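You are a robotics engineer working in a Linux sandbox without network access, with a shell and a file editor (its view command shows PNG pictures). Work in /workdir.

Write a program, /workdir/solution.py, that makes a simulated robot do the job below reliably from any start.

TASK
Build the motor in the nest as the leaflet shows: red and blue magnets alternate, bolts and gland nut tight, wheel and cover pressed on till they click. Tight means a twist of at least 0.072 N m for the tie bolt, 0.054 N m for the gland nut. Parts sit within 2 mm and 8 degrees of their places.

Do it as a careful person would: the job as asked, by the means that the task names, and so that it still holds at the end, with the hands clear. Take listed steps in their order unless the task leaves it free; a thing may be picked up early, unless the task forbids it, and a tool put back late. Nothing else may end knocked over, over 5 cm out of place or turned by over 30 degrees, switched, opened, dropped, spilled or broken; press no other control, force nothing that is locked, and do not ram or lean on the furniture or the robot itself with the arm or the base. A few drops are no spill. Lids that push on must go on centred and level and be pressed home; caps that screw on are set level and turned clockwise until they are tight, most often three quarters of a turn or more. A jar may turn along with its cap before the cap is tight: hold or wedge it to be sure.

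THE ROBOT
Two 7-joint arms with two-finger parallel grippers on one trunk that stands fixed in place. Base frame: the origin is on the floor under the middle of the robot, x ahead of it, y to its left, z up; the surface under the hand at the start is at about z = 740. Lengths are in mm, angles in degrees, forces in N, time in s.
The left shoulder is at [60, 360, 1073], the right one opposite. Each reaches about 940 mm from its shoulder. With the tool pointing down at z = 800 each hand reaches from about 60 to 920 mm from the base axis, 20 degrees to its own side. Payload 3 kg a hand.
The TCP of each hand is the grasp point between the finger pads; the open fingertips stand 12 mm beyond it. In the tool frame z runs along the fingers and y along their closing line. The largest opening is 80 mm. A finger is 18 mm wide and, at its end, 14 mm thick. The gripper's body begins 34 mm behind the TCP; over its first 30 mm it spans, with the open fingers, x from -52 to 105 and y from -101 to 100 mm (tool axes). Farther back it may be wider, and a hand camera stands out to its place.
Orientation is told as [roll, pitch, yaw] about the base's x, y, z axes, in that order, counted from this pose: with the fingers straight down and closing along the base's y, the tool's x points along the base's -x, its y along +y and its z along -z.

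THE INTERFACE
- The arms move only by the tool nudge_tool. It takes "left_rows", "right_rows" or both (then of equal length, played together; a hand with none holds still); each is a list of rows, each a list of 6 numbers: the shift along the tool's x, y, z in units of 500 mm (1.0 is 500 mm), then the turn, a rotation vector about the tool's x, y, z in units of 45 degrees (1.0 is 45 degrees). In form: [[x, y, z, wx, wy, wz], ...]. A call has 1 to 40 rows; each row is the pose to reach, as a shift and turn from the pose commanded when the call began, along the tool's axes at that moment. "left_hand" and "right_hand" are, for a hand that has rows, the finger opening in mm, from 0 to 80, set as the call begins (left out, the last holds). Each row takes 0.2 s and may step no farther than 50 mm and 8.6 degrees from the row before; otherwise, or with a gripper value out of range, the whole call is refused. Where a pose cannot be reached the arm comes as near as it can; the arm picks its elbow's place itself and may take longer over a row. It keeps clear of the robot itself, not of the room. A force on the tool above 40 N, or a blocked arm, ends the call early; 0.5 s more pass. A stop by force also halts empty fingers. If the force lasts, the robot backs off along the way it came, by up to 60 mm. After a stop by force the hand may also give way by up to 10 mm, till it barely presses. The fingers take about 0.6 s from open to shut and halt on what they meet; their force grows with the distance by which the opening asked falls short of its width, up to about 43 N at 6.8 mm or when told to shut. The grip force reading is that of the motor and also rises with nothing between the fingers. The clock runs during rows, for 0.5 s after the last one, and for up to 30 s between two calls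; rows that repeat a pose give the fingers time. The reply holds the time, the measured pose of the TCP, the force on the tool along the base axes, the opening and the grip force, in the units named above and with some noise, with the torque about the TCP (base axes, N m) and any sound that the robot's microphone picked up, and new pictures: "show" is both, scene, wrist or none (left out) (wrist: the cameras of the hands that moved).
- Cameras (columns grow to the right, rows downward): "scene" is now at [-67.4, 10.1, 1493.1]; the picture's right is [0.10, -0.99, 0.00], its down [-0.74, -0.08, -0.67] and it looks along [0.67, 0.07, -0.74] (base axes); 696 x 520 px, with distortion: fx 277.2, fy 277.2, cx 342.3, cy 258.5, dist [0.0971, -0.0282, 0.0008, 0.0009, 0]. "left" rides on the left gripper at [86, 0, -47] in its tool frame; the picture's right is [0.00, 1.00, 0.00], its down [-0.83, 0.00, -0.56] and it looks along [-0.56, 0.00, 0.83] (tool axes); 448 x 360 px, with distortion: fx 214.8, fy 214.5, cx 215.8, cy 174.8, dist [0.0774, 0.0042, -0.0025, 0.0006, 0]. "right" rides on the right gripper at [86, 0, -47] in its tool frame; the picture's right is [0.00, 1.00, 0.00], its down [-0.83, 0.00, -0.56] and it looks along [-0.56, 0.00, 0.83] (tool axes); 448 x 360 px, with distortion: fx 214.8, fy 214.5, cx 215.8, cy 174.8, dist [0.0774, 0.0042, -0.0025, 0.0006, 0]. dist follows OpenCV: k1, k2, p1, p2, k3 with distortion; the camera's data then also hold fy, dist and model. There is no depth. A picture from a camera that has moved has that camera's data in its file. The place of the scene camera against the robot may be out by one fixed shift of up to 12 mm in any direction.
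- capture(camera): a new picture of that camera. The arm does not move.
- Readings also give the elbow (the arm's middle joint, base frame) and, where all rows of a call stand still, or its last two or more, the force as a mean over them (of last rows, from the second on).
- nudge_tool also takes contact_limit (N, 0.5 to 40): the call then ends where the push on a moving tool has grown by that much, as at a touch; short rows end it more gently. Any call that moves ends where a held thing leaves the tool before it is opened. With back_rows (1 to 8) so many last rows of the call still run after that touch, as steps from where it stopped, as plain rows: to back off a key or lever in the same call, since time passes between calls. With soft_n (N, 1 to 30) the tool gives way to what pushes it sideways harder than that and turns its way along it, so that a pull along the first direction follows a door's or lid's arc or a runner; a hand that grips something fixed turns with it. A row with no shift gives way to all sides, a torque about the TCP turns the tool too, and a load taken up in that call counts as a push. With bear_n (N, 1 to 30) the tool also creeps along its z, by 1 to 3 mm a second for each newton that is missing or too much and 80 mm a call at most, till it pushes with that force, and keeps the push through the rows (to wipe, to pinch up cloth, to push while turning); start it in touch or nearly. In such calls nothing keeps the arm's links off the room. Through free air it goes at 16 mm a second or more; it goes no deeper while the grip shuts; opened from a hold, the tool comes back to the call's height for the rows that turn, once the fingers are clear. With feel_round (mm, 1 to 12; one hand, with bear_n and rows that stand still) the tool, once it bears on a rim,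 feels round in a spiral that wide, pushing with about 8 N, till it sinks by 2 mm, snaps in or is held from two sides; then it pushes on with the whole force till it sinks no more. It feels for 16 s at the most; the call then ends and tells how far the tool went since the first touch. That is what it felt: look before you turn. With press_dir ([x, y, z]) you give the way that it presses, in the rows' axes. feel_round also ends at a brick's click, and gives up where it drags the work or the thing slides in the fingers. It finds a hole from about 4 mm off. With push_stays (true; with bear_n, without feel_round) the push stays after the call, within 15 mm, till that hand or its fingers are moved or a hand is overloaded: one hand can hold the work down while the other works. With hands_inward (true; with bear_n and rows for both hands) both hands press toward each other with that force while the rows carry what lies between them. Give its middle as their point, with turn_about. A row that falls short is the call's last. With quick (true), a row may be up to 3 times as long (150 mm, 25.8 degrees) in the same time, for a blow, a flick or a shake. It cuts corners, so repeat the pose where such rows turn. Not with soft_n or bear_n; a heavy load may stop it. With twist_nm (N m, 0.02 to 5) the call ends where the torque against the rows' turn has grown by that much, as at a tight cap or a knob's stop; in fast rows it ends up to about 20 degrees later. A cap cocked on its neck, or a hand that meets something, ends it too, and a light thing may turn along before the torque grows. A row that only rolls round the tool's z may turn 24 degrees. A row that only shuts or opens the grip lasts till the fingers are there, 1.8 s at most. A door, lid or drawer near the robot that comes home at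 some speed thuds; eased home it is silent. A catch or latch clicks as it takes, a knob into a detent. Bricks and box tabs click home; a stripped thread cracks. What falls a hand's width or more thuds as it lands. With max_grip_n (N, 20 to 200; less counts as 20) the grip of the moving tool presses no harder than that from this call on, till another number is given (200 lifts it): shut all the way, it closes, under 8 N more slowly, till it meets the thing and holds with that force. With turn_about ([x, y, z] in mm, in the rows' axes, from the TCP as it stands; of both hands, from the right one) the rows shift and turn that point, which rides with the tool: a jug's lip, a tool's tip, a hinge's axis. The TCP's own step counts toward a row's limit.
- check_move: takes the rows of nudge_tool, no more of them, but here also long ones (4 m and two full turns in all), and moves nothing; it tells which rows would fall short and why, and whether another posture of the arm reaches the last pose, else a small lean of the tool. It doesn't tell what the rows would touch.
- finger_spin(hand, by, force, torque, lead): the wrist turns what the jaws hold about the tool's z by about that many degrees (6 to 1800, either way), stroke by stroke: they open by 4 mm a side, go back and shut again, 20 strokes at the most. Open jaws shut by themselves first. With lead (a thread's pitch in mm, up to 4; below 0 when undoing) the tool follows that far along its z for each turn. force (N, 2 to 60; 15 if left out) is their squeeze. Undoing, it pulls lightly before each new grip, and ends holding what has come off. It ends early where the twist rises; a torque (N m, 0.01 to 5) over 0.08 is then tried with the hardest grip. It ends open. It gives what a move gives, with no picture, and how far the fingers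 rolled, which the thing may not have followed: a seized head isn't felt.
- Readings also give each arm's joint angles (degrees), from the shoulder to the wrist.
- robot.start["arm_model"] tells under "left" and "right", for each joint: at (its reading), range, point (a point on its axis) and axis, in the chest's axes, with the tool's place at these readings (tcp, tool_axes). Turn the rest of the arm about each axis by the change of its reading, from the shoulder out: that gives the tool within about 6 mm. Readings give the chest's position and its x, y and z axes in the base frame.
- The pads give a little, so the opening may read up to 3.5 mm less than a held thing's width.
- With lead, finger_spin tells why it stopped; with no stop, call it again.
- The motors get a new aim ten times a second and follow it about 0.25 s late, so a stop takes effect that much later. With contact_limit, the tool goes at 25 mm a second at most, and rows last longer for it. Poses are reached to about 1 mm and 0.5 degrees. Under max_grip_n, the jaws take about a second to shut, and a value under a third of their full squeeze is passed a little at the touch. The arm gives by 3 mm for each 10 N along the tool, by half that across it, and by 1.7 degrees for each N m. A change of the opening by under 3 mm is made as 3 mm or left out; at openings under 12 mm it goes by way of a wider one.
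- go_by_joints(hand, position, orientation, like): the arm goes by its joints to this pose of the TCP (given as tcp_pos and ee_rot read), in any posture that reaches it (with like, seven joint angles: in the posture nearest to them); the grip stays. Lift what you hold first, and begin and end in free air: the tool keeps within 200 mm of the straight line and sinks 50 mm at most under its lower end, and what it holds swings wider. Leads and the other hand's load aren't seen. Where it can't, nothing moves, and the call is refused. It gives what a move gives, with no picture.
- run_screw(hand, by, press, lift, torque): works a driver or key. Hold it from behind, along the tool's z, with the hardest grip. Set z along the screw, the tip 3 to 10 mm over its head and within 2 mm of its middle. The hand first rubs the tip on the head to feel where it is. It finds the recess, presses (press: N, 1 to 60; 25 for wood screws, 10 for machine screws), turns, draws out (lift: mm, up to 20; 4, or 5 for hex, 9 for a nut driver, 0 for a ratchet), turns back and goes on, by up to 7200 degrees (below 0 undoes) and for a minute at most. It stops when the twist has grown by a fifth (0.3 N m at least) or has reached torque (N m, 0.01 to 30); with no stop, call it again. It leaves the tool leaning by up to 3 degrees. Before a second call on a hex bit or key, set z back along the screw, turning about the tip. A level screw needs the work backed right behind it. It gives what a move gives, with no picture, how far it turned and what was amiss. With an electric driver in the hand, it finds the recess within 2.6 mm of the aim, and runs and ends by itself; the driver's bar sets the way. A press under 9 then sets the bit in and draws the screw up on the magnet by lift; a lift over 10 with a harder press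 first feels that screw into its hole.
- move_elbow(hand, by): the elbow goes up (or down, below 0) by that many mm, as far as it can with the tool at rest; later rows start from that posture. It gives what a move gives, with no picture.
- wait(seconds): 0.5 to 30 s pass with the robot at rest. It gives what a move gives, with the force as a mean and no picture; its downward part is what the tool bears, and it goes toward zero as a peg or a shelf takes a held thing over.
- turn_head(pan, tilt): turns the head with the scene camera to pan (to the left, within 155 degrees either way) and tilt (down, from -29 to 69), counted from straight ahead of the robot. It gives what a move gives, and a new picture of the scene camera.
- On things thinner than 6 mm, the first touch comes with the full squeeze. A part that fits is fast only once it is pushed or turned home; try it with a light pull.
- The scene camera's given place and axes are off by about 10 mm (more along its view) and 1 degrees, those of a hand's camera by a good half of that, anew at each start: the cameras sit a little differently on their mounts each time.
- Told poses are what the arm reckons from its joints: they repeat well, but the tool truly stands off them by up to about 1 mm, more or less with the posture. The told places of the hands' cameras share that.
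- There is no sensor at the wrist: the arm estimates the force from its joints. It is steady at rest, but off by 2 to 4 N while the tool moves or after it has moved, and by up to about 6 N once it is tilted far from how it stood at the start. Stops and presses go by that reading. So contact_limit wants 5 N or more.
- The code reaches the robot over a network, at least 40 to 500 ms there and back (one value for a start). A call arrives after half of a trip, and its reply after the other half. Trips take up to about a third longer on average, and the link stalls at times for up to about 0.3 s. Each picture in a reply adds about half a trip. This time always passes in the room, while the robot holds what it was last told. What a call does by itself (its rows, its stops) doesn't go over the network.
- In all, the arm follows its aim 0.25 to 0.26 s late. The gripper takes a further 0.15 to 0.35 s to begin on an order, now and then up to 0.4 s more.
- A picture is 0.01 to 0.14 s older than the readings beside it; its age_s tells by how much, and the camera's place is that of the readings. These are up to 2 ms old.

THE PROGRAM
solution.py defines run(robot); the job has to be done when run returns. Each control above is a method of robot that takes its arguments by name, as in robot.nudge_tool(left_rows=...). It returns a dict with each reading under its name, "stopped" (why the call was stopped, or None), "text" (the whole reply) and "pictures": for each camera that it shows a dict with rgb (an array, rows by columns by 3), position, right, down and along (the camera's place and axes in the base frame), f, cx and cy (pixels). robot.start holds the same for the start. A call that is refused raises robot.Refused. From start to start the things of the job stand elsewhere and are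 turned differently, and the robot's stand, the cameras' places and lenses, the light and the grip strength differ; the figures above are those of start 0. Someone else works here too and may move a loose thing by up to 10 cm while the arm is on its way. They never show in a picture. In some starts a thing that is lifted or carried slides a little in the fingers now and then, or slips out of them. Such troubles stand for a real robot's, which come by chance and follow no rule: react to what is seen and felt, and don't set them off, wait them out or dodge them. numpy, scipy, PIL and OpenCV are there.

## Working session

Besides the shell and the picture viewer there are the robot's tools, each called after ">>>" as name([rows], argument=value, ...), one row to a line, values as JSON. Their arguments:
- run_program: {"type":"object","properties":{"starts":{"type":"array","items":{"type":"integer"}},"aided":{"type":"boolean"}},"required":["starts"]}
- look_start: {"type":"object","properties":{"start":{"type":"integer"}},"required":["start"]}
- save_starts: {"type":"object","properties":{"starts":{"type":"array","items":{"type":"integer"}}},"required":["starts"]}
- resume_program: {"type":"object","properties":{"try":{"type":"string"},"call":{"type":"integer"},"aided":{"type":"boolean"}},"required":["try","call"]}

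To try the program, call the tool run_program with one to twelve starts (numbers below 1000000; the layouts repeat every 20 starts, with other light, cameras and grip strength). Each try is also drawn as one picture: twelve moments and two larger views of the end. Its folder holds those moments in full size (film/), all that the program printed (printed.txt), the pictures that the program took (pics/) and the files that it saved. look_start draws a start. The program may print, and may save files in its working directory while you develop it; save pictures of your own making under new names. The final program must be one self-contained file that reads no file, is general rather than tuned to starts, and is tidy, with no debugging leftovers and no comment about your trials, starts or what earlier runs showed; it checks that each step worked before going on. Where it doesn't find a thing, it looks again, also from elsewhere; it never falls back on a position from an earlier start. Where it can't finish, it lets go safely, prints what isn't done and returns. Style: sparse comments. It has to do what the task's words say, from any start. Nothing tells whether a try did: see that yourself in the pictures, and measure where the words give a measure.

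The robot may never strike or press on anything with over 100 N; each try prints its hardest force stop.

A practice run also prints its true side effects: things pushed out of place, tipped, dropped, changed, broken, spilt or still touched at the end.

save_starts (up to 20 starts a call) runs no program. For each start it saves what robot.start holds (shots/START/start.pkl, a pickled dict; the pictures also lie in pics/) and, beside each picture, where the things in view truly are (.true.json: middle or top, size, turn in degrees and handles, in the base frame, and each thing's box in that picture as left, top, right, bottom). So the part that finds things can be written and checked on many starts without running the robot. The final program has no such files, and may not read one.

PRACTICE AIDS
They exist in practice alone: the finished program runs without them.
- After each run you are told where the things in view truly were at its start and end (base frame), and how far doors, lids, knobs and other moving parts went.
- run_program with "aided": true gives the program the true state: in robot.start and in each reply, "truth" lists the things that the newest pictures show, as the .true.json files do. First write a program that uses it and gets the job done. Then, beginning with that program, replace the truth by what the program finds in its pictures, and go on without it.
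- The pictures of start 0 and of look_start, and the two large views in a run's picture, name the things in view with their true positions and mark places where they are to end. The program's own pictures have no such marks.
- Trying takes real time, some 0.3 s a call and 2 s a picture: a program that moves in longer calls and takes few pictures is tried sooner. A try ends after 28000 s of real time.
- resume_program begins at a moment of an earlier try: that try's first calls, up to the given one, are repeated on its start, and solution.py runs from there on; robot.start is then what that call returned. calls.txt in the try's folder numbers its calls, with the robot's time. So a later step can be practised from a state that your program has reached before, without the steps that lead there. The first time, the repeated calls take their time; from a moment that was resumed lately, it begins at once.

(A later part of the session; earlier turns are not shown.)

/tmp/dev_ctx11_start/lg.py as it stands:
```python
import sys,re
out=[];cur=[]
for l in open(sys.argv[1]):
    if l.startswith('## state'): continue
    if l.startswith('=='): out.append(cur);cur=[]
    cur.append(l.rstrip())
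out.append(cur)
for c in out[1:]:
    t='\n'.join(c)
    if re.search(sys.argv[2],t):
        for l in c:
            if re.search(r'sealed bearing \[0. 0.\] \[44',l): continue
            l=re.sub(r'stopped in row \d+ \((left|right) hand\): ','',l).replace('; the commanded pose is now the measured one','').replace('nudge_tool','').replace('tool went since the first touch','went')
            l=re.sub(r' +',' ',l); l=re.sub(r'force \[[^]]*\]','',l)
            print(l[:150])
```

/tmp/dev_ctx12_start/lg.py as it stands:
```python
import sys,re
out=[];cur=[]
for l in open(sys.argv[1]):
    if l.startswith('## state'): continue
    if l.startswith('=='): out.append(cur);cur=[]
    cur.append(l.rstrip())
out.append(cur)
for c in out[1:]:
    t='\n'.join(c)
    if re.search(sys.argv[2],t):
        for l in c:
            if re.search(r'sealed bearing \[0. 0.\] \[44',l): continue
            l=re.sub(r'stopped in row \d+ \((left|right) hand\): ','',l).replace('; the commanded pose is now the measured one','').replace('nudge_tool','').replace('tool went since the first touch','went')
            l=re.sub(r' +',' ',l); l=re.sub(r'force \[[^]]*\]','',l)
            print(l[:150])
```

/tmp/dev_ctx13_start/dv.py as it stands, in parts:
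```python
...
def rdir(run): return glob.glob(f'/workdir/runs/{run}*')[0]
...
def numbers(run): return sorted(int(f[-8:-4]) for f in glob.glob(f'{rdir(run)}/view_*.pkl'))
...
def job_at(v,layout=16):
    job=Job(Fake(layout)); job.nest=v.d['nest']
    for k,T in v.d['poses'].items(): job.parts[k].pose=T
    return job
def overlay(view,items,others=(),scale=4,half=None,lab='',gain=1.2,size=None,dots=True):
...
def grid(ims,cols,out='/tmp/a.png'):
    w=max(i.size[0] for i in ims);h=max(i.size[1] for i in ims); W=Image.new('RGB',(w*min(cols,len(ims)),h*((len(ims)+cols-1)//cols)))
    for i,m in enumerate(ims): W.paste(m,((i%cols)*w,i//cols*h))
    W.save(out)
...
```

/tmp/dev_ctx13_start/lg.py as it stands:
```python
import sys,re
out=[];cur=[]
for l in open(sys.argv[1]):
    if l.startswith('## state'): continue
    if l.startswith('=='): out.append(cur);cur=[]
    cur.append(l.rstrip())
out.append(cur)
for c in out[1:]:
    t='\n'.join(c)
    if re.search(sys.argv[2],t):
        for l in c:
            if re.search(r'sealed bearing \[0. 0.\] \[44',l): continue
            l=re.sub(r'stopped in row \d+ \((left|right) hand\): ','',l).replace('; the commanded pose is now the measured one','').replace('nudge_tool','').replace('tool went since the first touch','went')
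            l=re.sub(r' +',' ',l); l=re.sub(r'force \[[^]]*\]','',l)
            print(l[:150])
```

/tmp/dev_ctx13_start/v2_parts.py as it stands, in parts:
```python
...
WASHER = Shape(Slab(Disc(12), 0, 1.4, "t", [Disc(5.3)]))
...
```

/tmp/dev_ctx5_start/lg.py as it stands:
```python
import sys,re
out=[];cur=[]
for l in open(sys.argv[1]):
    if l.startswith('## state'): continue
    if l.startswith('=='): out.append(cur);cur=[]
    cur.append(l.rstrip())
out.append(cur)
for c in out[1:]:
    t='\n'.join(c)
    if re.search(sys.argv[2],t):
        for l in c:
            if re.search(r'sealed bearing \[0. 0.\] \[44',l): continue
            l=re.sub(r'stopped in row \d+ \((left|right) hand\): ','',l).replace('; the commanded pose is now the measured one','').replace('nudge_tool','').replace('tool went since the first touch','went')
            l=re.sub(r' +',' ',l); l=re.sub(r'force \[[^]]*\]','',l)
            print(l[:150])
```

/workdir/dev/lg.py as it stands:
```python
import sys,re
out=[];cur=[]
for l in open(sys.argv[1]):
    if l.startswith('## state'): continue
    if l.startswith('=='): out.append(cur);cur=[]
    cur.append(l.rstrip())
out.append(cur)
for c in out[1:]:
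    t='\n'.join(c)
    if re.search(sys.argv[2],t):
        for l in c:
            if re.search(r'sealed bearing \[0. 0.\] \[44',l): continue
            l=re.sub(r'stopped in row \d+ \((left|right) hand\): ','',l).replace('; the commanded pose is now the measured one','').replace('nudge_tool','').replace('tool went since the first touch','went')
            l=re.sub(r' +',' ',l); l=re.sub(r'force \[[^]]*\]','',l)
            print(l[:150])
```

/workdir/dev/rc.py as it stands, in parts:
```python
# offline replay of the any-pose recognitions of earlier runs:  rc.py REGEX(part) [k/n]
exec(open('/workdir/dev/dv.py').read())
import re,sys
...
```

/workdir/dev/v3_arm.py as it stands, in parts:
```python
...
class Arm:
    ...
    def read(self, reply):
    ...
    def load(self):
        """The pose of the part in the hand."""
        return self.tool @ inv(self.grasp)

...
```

```bash
cd /workdir/dev; python3 lg.py ../runs/038_start365/log.txt '== fit hall board' | head -60
```

```text
== fit hall board t=1704
 confirm v513 True 0.63 [-0.4 0.36 0.06 -0.1 -0.03 -0.12] (-35.4,-309.7,17.1 y-0.1 t0.1) TRUE[-35, -310, 21] z17..25 y-90 t0
 confirm v514 True 0.67 [-0.46 -0.18 -0.19 -0.05 -0.29 0.25] (-34.8,-309.8,16.9 y0.1 t0.3) TRUE[-35, -310, 21] z17..25 y-90 t0
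 confirm v514 True 0.63 [ 0.03 -0.25 0.2 -0.04 -0.09 0.21] (-35.4,-309.9,17.3 y0.1 t0.2) TRUE[-35, -310, 21] z17..25 y-90 t0
 gripped right (0.5,0.1,8.8 y15.0 t179.9) lean 0 cost 2 gap 39.7 j [ 18. 36. -12. 119. 15. 26. -20.]
DROPPED hall board row 3 of 20 at (-29.4,-255.7,36.2 y-0.0 t0.5)
 confirm v523 False 0.26 [-0.12 0.24 -0.29 0.11 0.1 0.4 ] (-38.1,-306.8,16.7 y0.4 t0.1) TRUE[-40, -289, 15] z-5..36 y-108 t37
 recognise v525 854 0.51 (-39.0,-289.6,14.1 y-103.8 t143.6) TRUE[-40, -289, 15] z-5..36 y-108 t37
 FOUND hall board (-38.4,-290.3,12.8 y-13.8 t36.4) TRUE[-40, -289, 15] z-5..36 y-108 t37
 confirm v529 True 0.59 [-0.12 -0.23 0.07 -0.06 -0.06 0.77] (-38.5,-290.6,12.9 y-13.0 t36.4) TRUE[-40, -289, 15] z-5..36 y-108 t37
 confirm v530 True 0.72 [-0.41 0.45 -0.22 -0.02 -0.09 1.73] (-38.9,-290.1,12.6 y-11.3 t36.5) TRUE[-40, -289, 15] z-5..36 y-108 t37
 confirm v530 True 0.65 [-0.09 0.08 -0.56 0.09 -0.04 1.41] (-38.5,-290.4,12.3 y-11.6 t36.4) TRUE[-40, -289, 15] z-5..36 y-108 t37
 gripped right (0.0,-0.0,10.7 y-40.0 t144.9) lean 2 cost 8 gap 39.7 j [ 30. 38. -21. 120. 28. 25. 40.]
 HANDED False
 ASIDE (-119.3,-280.2,4.0 y9.7 t13.2)
 recognise v543 576 0.53 (-119.6,-280.7,0.1 y9.0 t0.2) TRUE[-119, -281, 4] z0..8 y-80 t0
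 FOUND hall board (-119.6,-280.7,0.1 y9.0 t0.2) TRUE[-119, -281, 4] z0..8 y-80 t0
 confirm v546 True 0.52 [-0.33 0.03 -0.01 0.02 -0.01 0.08] (-119.0,-280.6,0.1 y9.1 t0.2) TRUE[-119, -281, 4] z0..8 y-80 t0
 confirm v547 True 0.59 [-0.25 0.19 -0.12 -0.31 -0.29 0.35] (-119.2,-280.5,-0.1 y9.5 t0.4) TRUE[-119, -281, 4] z0..8 y-80 t0
 confirm v547 True 0.56 [-0.18 0.15 -0.25 -0.19 -0.2 0.12] (-119.1,-280.5,-0.2 y9.2 t0.3) TRUE[-119, -281, 4] z0..8 y-80 t0
 [551 ] row 1 (right): the force on the tool passed its limit at 40 N (the readings are from after the stop)
the hall board was not gripped well
 STROKE hall board (-119.1,-280.5,-0.2 y9.2 t0.3) None 575 True
 STROKE hall board (-119.1,-280.5,-0.2 y9.2 t0.3) None 575 False
no hand can get at the hall board
 STROKE hall board (-119.1,-280.5,-0.2 y9.2 t0.3) None 575 True
 STROKE hall board (-119.1,-280.5,-0.2 y9.2 t0.3) None 575 False
no hand can get at the hall board
 STROKE hall board (-119.1,-280.5,-0.2 y9.2 t0.3) None 575 True
 STROKE hall board (-119.1,-280.5,-0.2 y9.2 t0.3) None 575 False
no hand can get at the hall board
```

```bash
cd /workdir/dev; cat v4_bench.py; sed -n 1,125p v6_plans.py
```

```text
# ---------------------------------------------------------------- moving about the bench

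class Bench:
    """What is known to stand where, and moves that keep clear of it."""

    def __init__(self, robot):
        self.robot = robot
        self.arms = [Arm(robot, "left"), Arm(robot, "right")]
        self.parts = kit()
        self.nest = self.leaflet = None

    def other(self, arm):
        return self.arms[arm is self.arms[0]]

    def things(self, *without):
        return [(shape, self.nest) for shape in FIXTURES] + [
            (p.shape, p.pose) for p in self.parts.values() if p.pose is not None and p not in without]

    def props(self):
        return [(PROPS, self.nest), (LEAFLET, self.nest @ pose(180) if self.leaflet is None else self.leaflet)]

    def around(self, point, *without):
        return [(shape, T) for shape, T in self.things(*without) if shape.distance(apply(inv(T), point)) < 130]

    def goal(self, part):
        """Where the part belongs, judged from the part that it goes onto."""
        T = self.nest @ part.seat
        if part.onto:
            base = self.parts[part.onto]
            seat = self.nest @ base.seat
            turn = yaw_of(inv(seat) @ base.pose)
            B = base.pose @ pose(yaw=-turn + (wrap(turn, base.period) if base.period else 0))
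            T = shifted(B, z=seat[2, 3] - B[2, 3]) @ inv(base.seat) @ part.seat
        return T

    def rise(self, points, side, above, *without):
        """How far each set of points has to rise to clear all things by these margins."""
        x, y, z = np.moveaxis(points, -1, 0)
        need = TABLE + above - z
        low, high = points.min((0, 1)), points.max((0, 1))
        for shape, T in self.things(*without) + self.props() + [(WALLS, self.nest)]:
            for slab in shape.slabs:
                corners = apply(T, slab.points)
                a, b = corners.min(0) - side, corners.max(0) + (side, side, above)
                if (b < low).any() or (a[:2] > high[:2]).any():
                    continue
                near = (z < b[2]) & (x > a[0]) & (x < b[0]) & (y > a[1]) & (y < b[1])
                if near.any():
                    near[near] = hull(corners).outside(points[near]) < side
                    need[near] = np.maximum(need[near], b[2] - z[near])
        return need.max(-1)

    def bulk(self, arm, poses, gap):
        """Points on the hand, its fingers and its load at these poses."""
        points = [fingers(round(gap)).skin(8)]
        if arm.part:
            points.append(apply(inv(arm.grasp), arm.part.shape.skin(8)))
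        return np.concatenate([arm.body(poses), spread(poses, np.vstack(points))], 1)

    def route(self, arm, T, gap):
        """Rows that go up, across and down to T; a load is carried no higher than it must be."""
        A = arm.target
        line = np.array([A] + arm.between(A, T, 10.0, 2.5))
        floor, least = 25 if arm.part or apart(A, T) < 130 else 135, min(300, arm.stretch(A), arm.stretch(T))
        poses, z = line, line[:, 2, 3].copy()
        if arm.part and apart(A, T) > 60:
            z[1:-1] = z.min()
        along = np.linspace(0, max(apart(A, T), 4.0 * len(line)), len(line))
        fall = np.maximum(0, np.abs(along[:, None] - along) - 20)
        for _ in range(3):
            poses = np.array([arm.drawn_in(shifted(P, z=h - P[2, 3]), 0, least) for P, h in zip(line, z)])
            points = self.bulk(arm, poses, gap)
            need = np.maximum(self.rise(points, 12, 14), TABLE + floor - points[..., 2].min(1))
            if arm.part:
                need = np.maximum(need, self.rise(spread(poses @ inv(arm.grasp), arm.part.shape.points), 28, 20))
            z = ((z + np.maximum(need, 0))[None] - fall).max(1)
            z = np.minimum(np.maximum.accumulate(z), np.maximum.accumulate(z[::-1])[::-1])
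            if need.max() < 1:
                break
        if z.max() > max(TABLE + 480, A[2, 3] + 1, T[2, 3] + 1):
            raise Trouble(f"the {arm.side} hand has no free way")
        poses = [arm.drawn_in(shifted(P, z=h - P[2, 3]), 0, least) for P, h in zip(line, z)]
        step = 30.0 if arm.part else 45.0
        rows = arm.between(A, poses[0], step / 2) + poses[:1] if z[0] > A[2, 3] + 1 else [A]
        for P, following in zip(poses, poses[1:] + [None]):
            jump = following is not None and untwist(inv(rows[-1]) @ following)
            if following is None or np.linalg.norm(jump[:3]) > step or np.linalg.norm(jump[3:]) > 7.7:
                rows += arm.between(rows[-1], P, 48.0, 8.4)
        return rows + (poses[-1:] * 2 + arm.between(poses[-1], T, step / 2) if z[-1] > T[2, 3] + 1 else [T])

    def travel(self, arm, T, gap=None, **options):
        if arm.cramped or abs(arm.joints[2]) > 70:
            self.send_home(arm)
        arm.lift_elbow()
        gap = None if arm.part else gap
        rows = self.route(arm, T, max(arm.gap, gap or 0))
        if gap is not None and gap > arm.opening + 1:
            rows = self.clear_first(arm, rows, gap)
        stopped = arm.play(rows, gap=gap, **options)
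        if stopped:
            raise Trouble(f"the {arm.side} arm was stopped on its way ({stopped})")

    def clear_first(self, arm, rows, gap):
        """Plays the rows up to where the fingers have room to open that far, and returns the rest."""
        tight = self.rise(spread([arm.target] + rows, fingers(round(gap)).skin(8)), 4, 4) > 0
        n = min(int(np.argmin(tight)), len(rows) - 1)
        if n:
            arm.play(rows[:n])
        return rows[n:]

    def stand_back(self):
        for arm in self.arms:
            arm.move(shifted(arm.target, z=max(0, 1085 - arm.target[2, 3])), gap=80)
            arm.swing_to(arm.home)

    def send_home(self, arm):
        hang = max(0, apply(inv(arm.grasp), arm.part.shape.points)[:, 2].max() - 12) if arm.part else 0
        home = shifted(arm.home, z=hang)
        if arm.cramped or np.abs(untwist(inv(home) @ arm.tool)).max() > 20:
            if arm.target[2, 3] < 1040 + hang:
                above = arm.drawn_in(pose(*arm.target[:2, 3], 1060 + hang, heading(arm.target)) @ DOWN, 15)
                if arm.play(self.route(arm, above, arm.gap)):
                    arm.move(shifted(arm.target, z=above[2, 3] - arm.target[2, 3]))
            if arm.tool[2, 3] < 1020 + hang:
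                raise Trouble(f"the {arm.side} arm cannot get clear")
            arm.swing_to(home)

    def look(self, arm, T, gap=None):
        self.travel(arm, T, gap, rest=3, show=True)
        return arm.view()

    def viewpoint(self, arm, point, facing, height=115.0, slant=22.0, *without):
        """A free pose in reach from which the camera sees the point from about that direction and height."""
        poses, costs, things = [], [], self.around(point, *without)
        for turn, extra, less in itertools.product((0, 25, -25, 50, -50, 90, -90), (0, 25, 55, 100, 160), (0, 0.7 * slant)):
            h = height + extra
            ahead = MOUNT[0, 3] - h * np.tan(np.radians(slant - less))
            T = arm.leaned(pose(*point, facing + turn) @ pose(ahead, 0, h + MOUNT[2, 3]) @ DOWN, point)
            poses.append(T)
            costs.append(0.6 * abs(turn) + 0.4 * extra + 0.5 * less + 0.3 * lean(T) + 0.5 * arm.strain(T))
        costs = np.where(self.rise(self.bulk(arm, poses, 80), 15, 16) > 0, np.inf, costs)
        order = [i for i in np.argsort(costs) if np.isfinite(costs[i])]
        if not order:
            raise Trouble(f"the {arm.side} hand cannot get a view")
        open_ones = (i for i in order if unhidden(np.array([point]), (poses[i] @ MOUNT)[:3, 3], things)[0])
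        return poses[next(open_ones, order[0])]

    def sideways(self, arm, T):
        """The direction square to the pose's that leaves the wrist most room."""
        return heading(T) - arm.sign * 90 * np.sign(arm.swing(T) + 45)


# ---------------------------------------------------------------- choosing how to take things

STROKE = 20.0


@functools.lru_cache(None)
def grasps(part, fine):
    """All tool poses, in the part's frame, at which only the pads touch it; their holds, flaws, and fitness for placing."""
    near, found = HAND_SKIN[np.linalg.norm(HAND_SKIN, axis=1) < 125], []
    upright_only = part.shape in (DRIVER, WHEEL, COVER, NUT)
    for hold, pitch in itertools.product(part.holds, range(-180, 180, 5 if fine else 10)):
        pads = fingers(round(hold.width + 2.5)).skin(4)
        corner = np.clip(6.5 * np.sin(np.radians(2 * pitch)), -5, 5) * (part.shape.height < 25 or hold.ends)
        offs = [(0, corner)]
        if fine:
            offs += [(k * hold.aside, corner) for k in (-1, -0.5, 0.5, 1)] if hold.aside else [(0, x) for x in (-5.5, -3, 3, 5.5)]
        for (aside, along), jaw in itertools.product(offs, hold.jaws or range(0, 360, 10 if fine else 15)):
            G = hold.frame @ pose(yaw=jaw) @ pose(aside, pitch=pitch) @ DOWN @ pose(along, 0, -hold.short - hold.out)
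            if hold.jaws or not jaw:
                free = part.shape.distance(apply(G, pads)).min() > 0.2 and part.shape.distance(apply(G, near)).min() > 3
            if free:
                placing = hold.placing and (not pitch and not along if upright_only else abs(pitch) <= 15 and not aside)
                found.append((G, hold, 0.3 * abs(aside) + 0.8 * abs(along - corner), placing))
    return tuple(np.array(column) for column in zip(*found))


def hand_gap(A, gap_a, poses, gap_b):
    """How much room there is between a hand at A and one at each of the poses; the fingers need less of it."""
    back = inv(A) @ np.asarray(poses)
    tips, body, mine = spread(back, fingers(round(gap_b)).skin(4)), spread(back, HAND_SKIN), fingers(round(gap_a))
    return np.min([mine.distance(tips).min(1) + 5, mine.distance(body).min(1)]
                  + [shape.distance(points).min(1) for shape in (PALM, CUFF) for points in (tips, body)], 0)


def pairings(part, grasp, hold, takeovers):
    """The takeovers that a hand with this grasp leaves room for: (this grasp, theirs, its hold, cost)."""
    for mine, (theirs, their_hold, cost) in itertools.product([grasp, part.flip @ grasp][:1 + part.flips], takeovers):
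        room = hand_gap(mine, hold.girth + 7, [theirs @ pose(z=-d) for d in (0, 15, 40)], their_hold.girth + 13).min()
        if room > 6.5:
            yield mine, theirs, their_hold, cost + 0.5 * max(0, 14 - room)


def pushes(part, tight):
    """Where the driver's bit can be set beside the part, the ways to push from there, and the part's moves.
    In a tight spot the bit is set closer, and a long part may be turned by its ends."""
    foot, axis, outline = np.r_[part.middle[:2], TABLE + 3], part.pose[:3, 2] * (1, 1, 0), hull(apply(part.pose, part.shape.points))
    ways, long = Disc(1).p @ np.eye(2, 3), part.shape.height > 60 and np.linalg.norm(axis) > 0.9
    if long:
        ways = np.vstack([*(-unit(axis), unit(axis))[:1 + tight], ways[np.abs(ways @ axis) < 0.7]])
    found = [(foot, way, pose(*STROKE * way)) for way in ways]
    for end, turn in itertools.product((-0.36, 0.36) if long and tight else (), (-UP, UP)):
        lever = end * part.shape.height * axis
        found.append((foot + lever, unit(np.cross(turn, lever)), about(foot - lever, turn * np.degrees(STROKE / 2 / np.linalg.norm(lever)))))
    spots, ways, moves = map(np.array, zip(*found))
    rays = spots[:, None] - ways[:, None] * np.arange(0, 70, 0.5)[:, None]
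    return rays[np.arange(len(ways)), (outline.outside(rays) > (4.8 if tight else 6.5)).argmax(1)], ways, moves


class Plan:
    def __init__(self, cost, arm, part_pose, grasp, hold, placing, opening):
        self.cost, self.arm, self.pose, self.grasp, self.hold = cost, arm, part_pose, grasp, hold
        self.placing, self.opening = placing, opening


class Planner(Sight):
    def guises(self, part):
        """The poses in which the part looks as it does now."""
        P = part.pose
        if not part.period and 6 < tilt_of(P) < 174:
            P = P @ pose(yaw=np.degrees(np.arctan2(P[2, 1], P[2, 0])))
        return [P, P @ part.flip] if part.flips else [P]

    def crowding(self, arm, poses, *without, care=1.0):
        """A cost for poses that bring the hand's body near to things."""
        cost, near = np.zeros(len(poses)), np.arange(len(poses))
        for side, above, price in ((15, 12, 3.0), (8, 5, 4.0), (4 * care, 2.5 * care, np.inf)):
            parts = [i[self.rise(arm.body(poses[i]), side, above, *without) > 0] for i in np.split(near, range(600, len(near), 600))
                     if len(i)]
            near = np.concatenate(parts) if parts else near
            cost[near] += price
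        return cost

    def picks(self, part, fine=False, care=1.0):
        """The ways to take the part from where it lies, best first. If a fine search finds none, it is made again with
        less room to spare."""
        G, holds, flaws, placing = grasps(part, fine)
        plans = []
        for P, hold in itertools.product(self.guises(part), part.holds):
            T = P @ G
            chosen = np.flatnonzero((holds == hold) & (lean(T) < 43) & (np.abs(T[:, 2, 1]) < 0.45))
            if not len(chosen):
                continue
            T = T[chosen]
            tips = [self.rise(spread(T, fingers(round(gap)).skin(5)), 0.6, 0.6, part)
                    for gap in (hold.width, hold.girth + 6, hold.girth + 13)]
            palm = self.rise(spread(T, PALM.skin(11)), 5 * care, 2.8 * care, part)
            back = np.max([0 * palm, palm, *tips[:2]], 0) / np.cos(np.radians(lean(T)))
            T[:, :3, 3] -= back[:, None] * T[:, :3, 2]
            roomy = tips[2] < back + 0.1
            base = (0.9 * lean(T) + 2.0 * back + 3.0 * ~roomy + 40 * np.abs(T[:, 2, 1]) + flaws[chosen]
                    + 6.0 * (hold is not part.holds[0]) + 0.014 * hold.width ** 2 * hold.ends + 25 * (1 - care))
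            base[hold.short + back > 11.6] = np.inf
            for arm in self.arms:
                cost = base + arm.strain(T)
                ok = np.flatnonzero(np.isfinite(cost))
                cost[ok] += self.crowding(arm, T[ok], part, care=care)
                plans += [Plan(cost[i], arm, P, inv(P) @ T[i], hold, placing[chosen[i]], hold.girth + (13 if roomy[i] else 6))
                          for i in ok if np.isfinite(cost[i])]
        return self.picks(part, True, 0.2) if fine and care == 1 and not plans else sorted(plans, key=lambda plan: plan.cost)

    def drop(self, part, poses, hold):
        """How far over its seat the part has to be let go to keep the fingertips off the motor."""
        return np.maximum(0, np.max([self.rise(spread(poses, fingers(round(gap)).skin(5)), 0.2, 0.7, part)
                                     for gap in (hold.width + 1, hold.girth + 6)], 0))

    def placements(self, arm, part, grasp, hold, start):
        """The cost of each way to put the part in with this grasp, and its goal; best first."""
        goals = np.array([self.goal(part) @ pose(yaw=a) for a in range(0, 360, part.period or 15)])
        T = goals @ grasp
        cost = arm.strain(T) + 0.01 * np.abs(arm.swing(T) - arm.swing(start))
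        cost[arm.stretch(pose(z=part.entry + 10) @ T) > STRETCH] = np.inf
        ok = np.flatnonzero(np.isfinite(cost))
        if len(ok):
```

```bash
cd /workdir/dev; sed -n 125,220p v6_plans.py; python3 lg.py ../runs/038_start362/log.txt '== fit washer' | cut -c1-170 | head -50
```

```text
        if len(ok):
            drop = self.drop(part, T[ok], hold)
            T[ok, 2, 3] += drop
            cost[ok] += np.where(drop > part.loose, np.inf, 0.7 * drop) + self.crowding(arm, T[ok], part)
        return np.sort(cost), goals[np.argsort(cost)]

    def direct_plan(self, part, picks):
        """The best of the picks from which the part can go straight into the motor."""
        best, least, cheapest = None, np.inf, np.inf
        for plan in [p for p in picks if p.placing][:150]:
            if plan.cost + cheapest > least + 3:
                break
            cost = self.placements(plan.arm, part, plan.grasp, plan.hold, plan.pose @ plan.grasp)[0][0]
            cheapest = min(cheapest, cost)
            if plan.cost + cost < least:
                best, least = plan, plan.cost + cost
        return best

    def takeovers(self, arm, part):
        """The straight grasps with which this arm can put the part in: (grasp, hold, cost)."""
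        G, holds, _, placing = grasps(part, False)
        found = [(G[i], holds[i], self.placements(arm, part, G[i], holds[i], arm.home)[0][0])
                 for i in np.flatnonzero(placing & (G[:, 2, 2] < -0.999))]
        return [takeover for takeover in found if np.isfinite(takeover[2])]

    def meetings(self, arm, part, grasp, hold):
        """Pairs of this hand's grasp and a plan for the other to take the part over in the air; best first."""
        other, plans = self.other(arm), []
        spots = [(x, y, TABLE + z) for x in (400, 460, 520) for y in (-70, 0, 70) for z in (75, 150, 230, 320)]
        turns = [pose(yaw=way) @ pose(roll=-arm.sign * tilt) @ pose(yaw=spin) @ DOWN
                 for way in (-25, 0, 25) for tilt in range(15, 91, 15) for spin in range(0, 360, 15)]
        A = np.array([shifted(R, *spot) for spot in spots for R in turns])
        A = A[np.isfinite(arm.strain(A))]
        for mine, theirs, their_hold, price in pairings(part, grasp, hold, self.takeovers(other, part)):
            B = A @ inv(mine) @ theirs
            cost = (arm.strain(A) + other.strain(B) + other.strain(B @ pose(z=-110)) + (lean(A) ** 2 + 1.5 * lean(B) ** 2) / 1500
                    + (A[:, 2, 3] - TABLE) / 15 + price)
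            cost[(arm.sign * (arm.wrist(A) - other.wrist(B))[:, 1] < 250) | (lean(B) > 95)] = np.inf
            best = np.argsort(cost)[:60]
            best = best[np.isfinite(cost[best])]
            if len(best):
                load = spread(A[best] @ inv(mine), part.shape.skin(8))
                points = [load, arm.body(A[best]), *(other.body(B[best] @ pose(z=-d)) for d in (0, 55, 110))]
                ups = np.maximum(self.rise(np.concatenate(points, 1), 25, 22, part), TABLE + 45 - load[..., 2].min(1)).clip(0)
                plans += [(mine, Plan(cost[k] + up / 15, other, shifted(A[k] @ inv(mine), z=up), theirs, their_hold, True,
                                      their_hold.girth + 13)) for k, up in zip(best, ups)]
        return sorted(plans, key=lambda pair: pair[1].cost)

    def driving(self, arm, grasp, tip):
        """The hand's pose that has the driver's tip at this point."""
        return min((arm.leaned(pose(*tip, yaw) @ grasp, tip, 14) for yaw in range(0, 360, 15)),
                   key=lambda T: arm.strain(T) + 0.2 * lean(T) + 0.03 * abs(arm.swing(T) - arm.swing(arm.tool)))

    def trouble(self, part, T, fine=False):
        """The cost of taking the part from the pose T, with the driver in its stand."""
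        driver = self.parts["driver"]
        now, part.pose, driver.pose = (part.pose, driver.pose), T, self.goal(driver)
        picks = self.picks(part) or fine and self.picks(part, True)
        part.pose, driver.pose = now
        return picks[0].cost if picks else np.inf

    def stroke(self, part, arm, grasp, known, tight=False):
        """The first of the strokes with which the driver's bit can push the part to where it is easier to take:
        the hand's pose and the way, or None. known keeps the costs of the places tried."""
        driver, skin, middle = self.parts["driver"], apply(part.pose, part.shape.skin(4)) + 2 * UP, part.middle
        tips, ways, moves = pushes(part, tight)
        far = tips.mean(0) + 45 * unit((middle - arm.shoulder) * (1, 1, 0))
        hand = shifted(self.driving(arm, grasp, far), *-far)

        def cell(S):
            return tuple(np.round(np.r_[apply(S, middle)[:2] / 16, 3 * (S @ part.pose)[:2, 2]]))

        here = cell(np.eye(4))
        known[here] = self.trouble(part, part.pose, True)
        best, least, places, seen = None, known[here] - 8, [(np.eye(4), None, 0)], {here}
        for S, first, count in places:
            if count == 13 or least < 14 + 2 * count or len(seen) > 500:
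                break
            new = np.array([i for i, move in enumerate(moves) if cell(S @ move) not in seen], int)
            if len(new):
                new = new[self.rise(spread(S @ moves[new], skin), -0.7 if tight else 4, 0, part, driver) <= 0]
            for along in (0, STROKE / 2, STROKE):
                if len(new):
                    T = np.array([shifted(hand, *tip) for tip in apply(S, tips[new] + along * ways[new])])
                    tool = np.concatenate([arm.body(T), spread(T @ inv(grasp), DRIVER.skin(5))], 1)
                    new = new[np.isfinite(arm.strain(T)) & (self.rise(tool, 1 if tight else 3, 1, part, driver) <= 0)]
            for i in new:
                there = cell(S @ moves[i])
                if there not in seen:
                    seen.add(there)
                    places.append((S @ moves[i], first or (shifted(hand, *tips[i]), ways[i]), count + 1))
                    if there not in known:
                        known[there] = self.trouble(part, S @ moves[i] @ part.pose)
                    if known[there] + 2 * count < least:
                        best, least = places[-1][1], known[there] + 2 * count
        return best if best or tight or known[here] < 70 else self.stroke(part, arm, grasp, known, True)
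== fit washer t=732
 confirm v230 True 0.94 [-0.1 -0.63 0.04 -0.04 -0. -0. ] (79.9,385.4,17.0 y-0.0 t0.0) TRUE[80, 385, 18] z17..19 y-94 t0
 confirm v231 True 0.8 [-0.09 0.36 0.03 0.06 -0.21 0. ] (78.8,385.7,17.1 y0.0 t0.2) TRUE[80, 385, 18] z17..19 y-94 t0
 confirm v231 True 0.76 [ 0.96 0.1 0.08 0.04 -0.04 0.01] (79.9,385.5,17.1 y0.0 t0.0) TRUE[80, 385, 18] z17..19 y-94 t0
 gripped left (-0.1,0.0,6.6 y0.0 t179.9) lean 0 cost 3 gap 22.8 j [ 13. 60. -15. 74. 17. 49. -6.]
DROPPED washer row 3 of 22 at (68.3,330.4,44.6 y-4.4 t0.1)
 confirm v240 False 0.25 [-0.31 -0.17 -0.02 0.01 -0.01 0. ] (79.7,383.8,17.0 y0.0 t0.0) TRUE[72, 347, 9] z8..10 y-98 t0
 recognise v242 104 0.89 (71.8,347.0,7.8 y-0.1 t0.1) TRUE[72, 347, 9] z8..10 y-98 t0
 FOUND washer (71.8,347.0,7.8 y-0.1 t0.1) TRUE[72, 347, 9] z8..10 y-98 t0
 confirm v245 True 0.89 [ 0.16 -0.3 0.02 -0.05 0.02 -0. ] (71.9,346.7,7.9 y-0.1 t0.1) TRUE[72, 347, 9] z8..10 y-98 t0
 confirm v246 True 0.87 [ 0.41 -0.18 0.1 -0.16 -0.27 0.02] (71.3,347.5,8.0 y-0.0 t0.4) TRUE[72, 347, 9] z8..10 y-98 t0
 confirm v246 True 0.77 [ 0.01 -0.84 -0.04 0.08 0.03 0. ] (71.9,346.9,7.8 y-0.1 t0.1) TRUE[72, 347, 9] z8..10 y-98 t0
the washer was not gripped well
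 confirm v253 True 0.95 [-0.52 -0.63 -0.02 -0.02 -0.09 0. ] (71.4,347.2,7.8 y-0.1 t0.1) TRUE[72, 347, 9] z8..10 y-109 t0
 confirm v254 True 0.88 [-0.08 0.36 0.12 0.29 -0.02 0.01] (71.3,346.6,7.9 y-0.1 t0.2) TRUE[72, 347, 9] z8..10 y-109 t0
 confirm v254 True 0.9 [-0.03 -0.01 0.02 0.07 -0.08 0. ] (71.4,347.2,7.8 y-0.1 t0.1) TRUE[72, 347, 9] z8..10 y-109 t0
 [258 ] row 1 (left): the force on the tool passed its limit at 40 N (the readings are from after the stop)
 gripped left (-0.0,-0.2,12.0 y80.0 t179.9) lean 0 cost 15 gap 22.0 j [ 26. 62. -29. 76. 34. 51. 68.]
 in hand v259 0.66 SLID [-0.07 -0.01 -0.28 0.04 -1.78 -0.01] load (-8.3,5.8,140.3 y-107.5 t1.7) TRUE[-2, 2, 137] z136..138 y152 t1
 in hand v260 0.76 SLID [-0.24 0. 0.03 -0.03 0.01 0. ] load (0.8,1.2,135.1 y-33.1 t1.5) TRUE[5, 5, 133] z132..134 y-133 t1
 [262 ] row 1 (left): touch
 lowered to 18.6 (1.3,0.5,127.3 y-32.7 t0.4) 
 [265 ] the left went: [3.4, 4.6, -21.7] | row 4 (left): it sank and bears again, or is held from two sides
 MISSED [ 4.2 3.8 26.4]
 in hand v268 0.82 SLID [ 0.15 0.02 0.15 -0.2 -0.74 0.04] load (9.9,10.7,126.8 y-32.7 t26.2) TRUE[5, 4, 135] z127..143 y-133 t38
 in hand v269 0.81 0.97 [ 0. 0.02 0.04 -0.2 -0.18 0.04] load (0.1,0.8,135.4 y-107.6 t0.2) TRUE[-9, 6, 139] z136..142 y152 t12
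 lowered to -0.1 (-0.8,1.4,104.9 y-108.1 t0.6) 
 sunk [-0.4 0.3 -0.1]
 pressed 0.6
 inspect v280 True 0.63 [-0.59 0.63 -0.11 -0.19 0.11 0.01] | rival 0.66 (0.4,-1.0,104.4 y-107.7 t5.7) TRUE[-12, 8, 103] z95..112 y161 t34 | base (0.0,
```

```bash
cd /workdir/dev; sed -n 1,30p v3_arm.py; for d in ../runs/03[3-8]_*; do python3 lg.py $d/log.txt '== fit washer' | grep -E "pressed|inspect" | cut -c1-110 | tr '\n' ' ' | sed -E 's/\[[^]]*\]//g; s/TRUE.*?base//' | cut -c1-150; echo " $(basename $d)"; done | grep pressed | head -50
cat > /tmp/v.py <<'E'
exec(open('/workdir/dev/dv.py').read())
import re
ims=[]
for run in ['038_start362','038_start360','038_start361','038_start370']:
    t=open(rdir(run)+'/log.txt').read(); t=t[t.index('== fit washer'):]; n=int(re.search(r'inspect v(\d+)',t).group(1))
    for k in [m for m in numbers(run) if m<=n][-2:]:
        v=load(run,k); job=job_at(v,0); p=job.parts['washer']
        ims.append(overlay(v,[(WASHER,p.pose)],size=300,half=45,lab=run+' '+str(k),dots=False))
grid(ims,4)
E
python3 /tmp/v.py
```

```text
# ---------------------------------------------------------------- arms

TABLE = 740.0
MOUNT = pose(85.8, 0, -47.3) @ pose(yaw=90, roll=-34.27)
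WRIST_BACK, WRIST_OUT, UPPER_ARM, FOREARM, STRETCH = 207.0, 88.0, 326.6, 392.8, 712.0

# The hand in the tool's frame.
PALM = Shape(Slab(box(22, 101), -64, -34), Slab(box(11, 20, -41), -64, -34), Slab(box(18, 16, 88), -75, -33),
             Slab(box(25, 8, 47), -80, -58))
CUFF = Shape(Slab(box(32, 103), -105, -64), Slab(box(11, 20, -41), -105, -64), Slab(Disc(50), -265, -105))
HAND_SKIN = np.vstack([PALM.skin(11), CUFF.skin(30)])

# The wrist and the forearm's underside: back along the forearm, toward the robot's middle, up.
WRIST_SKIN = np.array([(x, y, z) for y in range(-68, 137, 34) for x, z in Disc(61).p[::2]]
                      + [(x, y, z) for x, low, high in ((45, -20, 135), (85, 0, 125), (125, -10, 110), (165, -50, 90), (210, -60, 70))
                         for y, z in zip(np.linspace(low, high, 5), (-30, -56, -60, -56, -30))])


@functools.lru_cache(None)
def fingers(gap, grown=0.0):
    steps = ((9, 0, 14.6, 6, 12), (9, 0, 18, -6, 6), (9.5, 4, 21, -14, -6), (10.5, 4, 26, -34, -14))
    return Shape(*(Slab(box(a + grown, (outer - inner) / 2 + grown, 0, side * (gap + inner + outer) / 2), z0, z1 + grown / 2)
                   for side in (-1, 1) for a, inner, outer, z0, z1 in steps))


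def hand_at(T, gap):
    return [(shape, T) for shape in (fingers(round(gap), 1.0), PALM, CUFF)]

 pressed 0.3  inspect v213 True 0.79  | rival 0.81 (-0.1,0.5,105.5 y-42.0 t7.0) TRUE[0, -1, 1 
 pressed 0.7  inspect v222 True 0.69  | rival 0.7 (0.7,0.1,106.1 y-30.1 t4.6) TRUE[1, -1,  
 pressed 0.7  inspect v257 True 0.68  | rival 0.73 (0.3,0.2,105.1 y-33.8 t3.1) TRUE[0, 0, 
 pressed -0.5  inspect v266 True 0.7  | rival 0.75 (0.1,1.3,105.8 y-30.6 t8.1) TRUE[2, 0, 
 pressed 1.5  inspect v231 True 0.77  | rival 0.81 (0.5,-0.2,104.7 y-32.8 t2.4) TRUE[0, 1 
 pressed 0.4  inspect v315 True 0.81  | rival 0.85 (0.1,0.2,105.0 y-44.7 t8.7) TRUE[1, - 
 pressed 0.2  inspect v249 True 0.77  | rival 0.81 (0.3,1.0,104.8 y-39.1 t8.8) TRUE[1, 0 
 pressed 0.6  inspect v219 True 0.8  | rival 0.84 (0.4,0.7,105.1 y-39.4 t9.1) TRUE[1, -1, 1 
 pressed 0.7  inspect v232 True 0.8  | rival 0.8 (-0.4,-0.3,105.1 y-32.9 t2.4) TRUE[0, 0, 10 
 pressed 0.4  inspect v213 True 0.75  | rival 0.79 (0.7,0.7,105.4 y-33.7 t7.3) TRUE[1, 
 pressed 0.7  inspect v251 True 0.74  | rival 0.77 (0.5,-0.8,104.9 y-42.2 t2.7) TRUE[1,  
 pressed 0.8  inspect v214 True 0.8  | rival 0.75 (0.1,0.3,104.6 y-33.2 t6.4) TRUE[0, -1, 
 pressed -0.7  inspect v228 True 0.7  | rival 0.81 (1.1,-0.6,103.4 y-31.1 t6.9) TRUE[1,  
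 pressed -7.6  inspect v518 False 0.3  | rival 0.36 (2.3,0.6,120.2 y-29.4 t12.0) TRUE z97 
 pressed 0.3  inspect v381 False 0.77  | rival 0.85 (0.8,0.1,105.0 y-26.5 t7.4) TRUE | rival 0.81 (0.7,0.1,105.3 y-20.6 t1.8) TRUE[1, - 
 pressed 0.9  inspect v354 False 0.64  | rival 0.73 (0.6,-0.1,105.0 y18.5 t8.9) TRUE[1, -1, 
 pressed 0.2  inspect v435 True 0.69  | rival 0.71 (0.3,1.0,105.7 y-38.5 t11.7) TRUE[0, - 
 pressed 0.7  inspect v365 True 0.8  | rival 0.8 (-0.3,0.9,105.0 y13.3 t8.8) TRUE[1, 0, 10 
 pressed 0.2  inspect v493 True 0.76  | rival 0.78 (0.3,1.6,105.2 y-32.8 t7.4) TRUE[0,  
 pressed 0.3  inspect v246 True 0.78  | rival 0.82 (0.6,0.8,105.0 y1.1 t7.3) TRUE[0, 0, 10 
 pressed 1.1  inspect v266 True 0.78  | rival 0.82 (1.0,0.7,105.4 y-43.4 t6.2) TRUE[0, 0 
 pressed -0.1  inspect v284 True 0.79  | rival 0.72 (0.4,0.9,105.4 y-33.7 t9.5) TRUE[0, -1 
 pressed 0.7  inspect v290 True 0.76  | rival 0.77 (0.2,-0.9,104.8 y-36.3 t2.7) TRUE[0, -1 
 pressed 1.1  inspect v212 True 0.8  | rival 0.83 (0.9,0.4,105.3 y-36.1 t7.2) TRUE[1, -1 
 pressed 0.2  inspect v295 True 0.62  | rival 0.61 (0.7,0.6,104.9 y-38.6 t9.5) TRUE[1, - 
 pressed 1.3  inspect v358 True 0.82  | rival 0.83 (0.2,0.0,104.3 y-75.2 t5.5) TRUE[-1,  
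 pressed 0.6  inspect v280 True 0.63  | rival 0.66 (0.4,-1.0,104.4 y-107.7 t5.7) TRUE[-12 
 pressed 0.3  inspect v295 True 0.77  | rival 0.77 (0.4,1.1,105.2 y-27.5 t8.6) TRUE[1, 1, 1 
 pressed 1.0  inspect v258 True 0.71  | rival 0.72 (0.4,-0.3,104.6 y-36.9 t7.2) TRUE[0, -2,  
 pressed 0.8  inspect v272 True 0.71  | rival 0.81 (0.2,-0.7,104.8 y-31.4 t8.2) TRUE[0, -1 Traceback (most recent call last):
  File "/tmp/v.py", line 5, in <module>
    t=open(rdir(run)+'/log.txt').read(); t=t[t.index('== fit washer'):]; n=int(re.search(r'inspect v(\d+)',t).group(1))
                                             ~~~~~~~^^^^^^^^^^^^^^^^^
ValueError: substring not found
```

View /tmp/a.png

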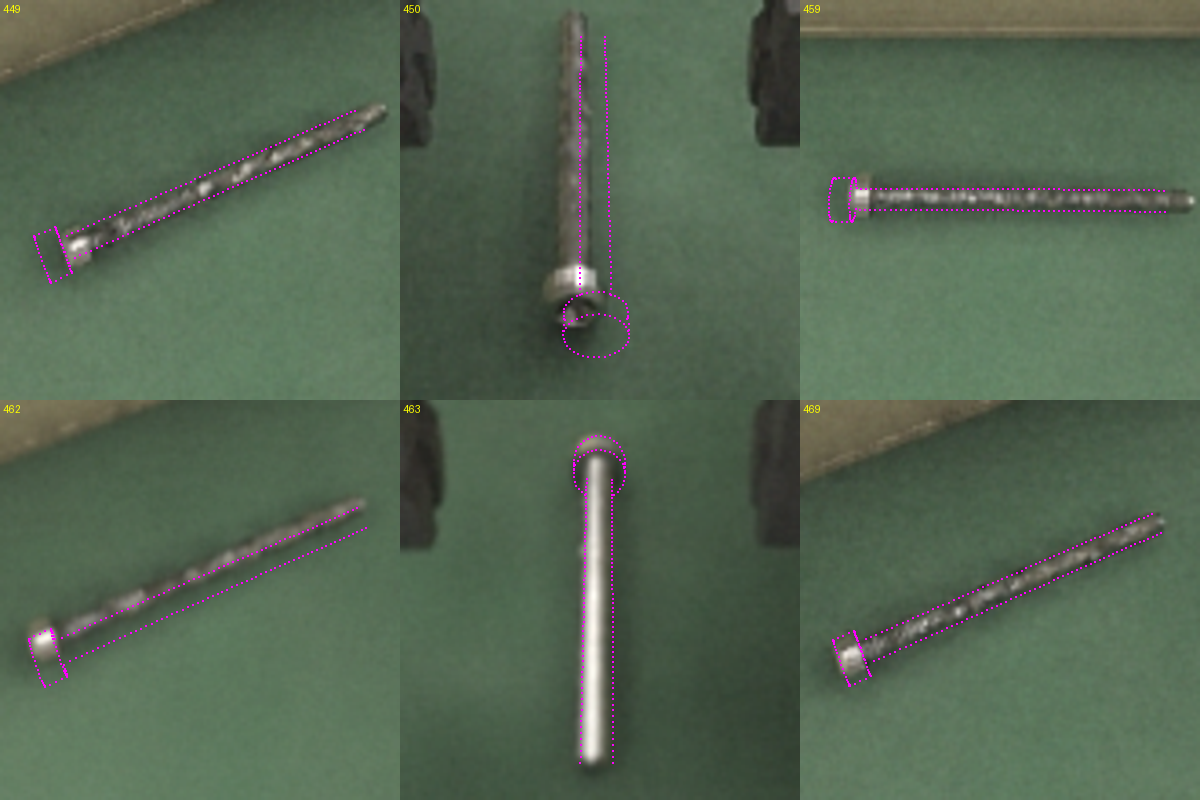

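```bash
cd /workdir/dev; cat > /tmp/v.py <<'E'
exec(open('/workdir/dev/dv.py').read())
import re
ims=[]
for run in ['038_start362','038_start360','038_start367','038_start370']:
    t=open(rdir(run)+'/log.txt').read(); t=t[t.index('== fit washer'):]; n=int(re.search(r'inspect v(\d+)',t).group(1))
    for k in [m for m in numbers(run) if m<=n][-2:]:
        v=load(run,k); job=job_at(v,0); p=job.parts['washer']
        ims.append(overlay(v,[(WASHER,p.pose)],size=300,half=45,lab=run+' '+str(k),dots=False))
grid(ims,4)
E
python3 /tmp/v.py
```

```text
(no output)
```

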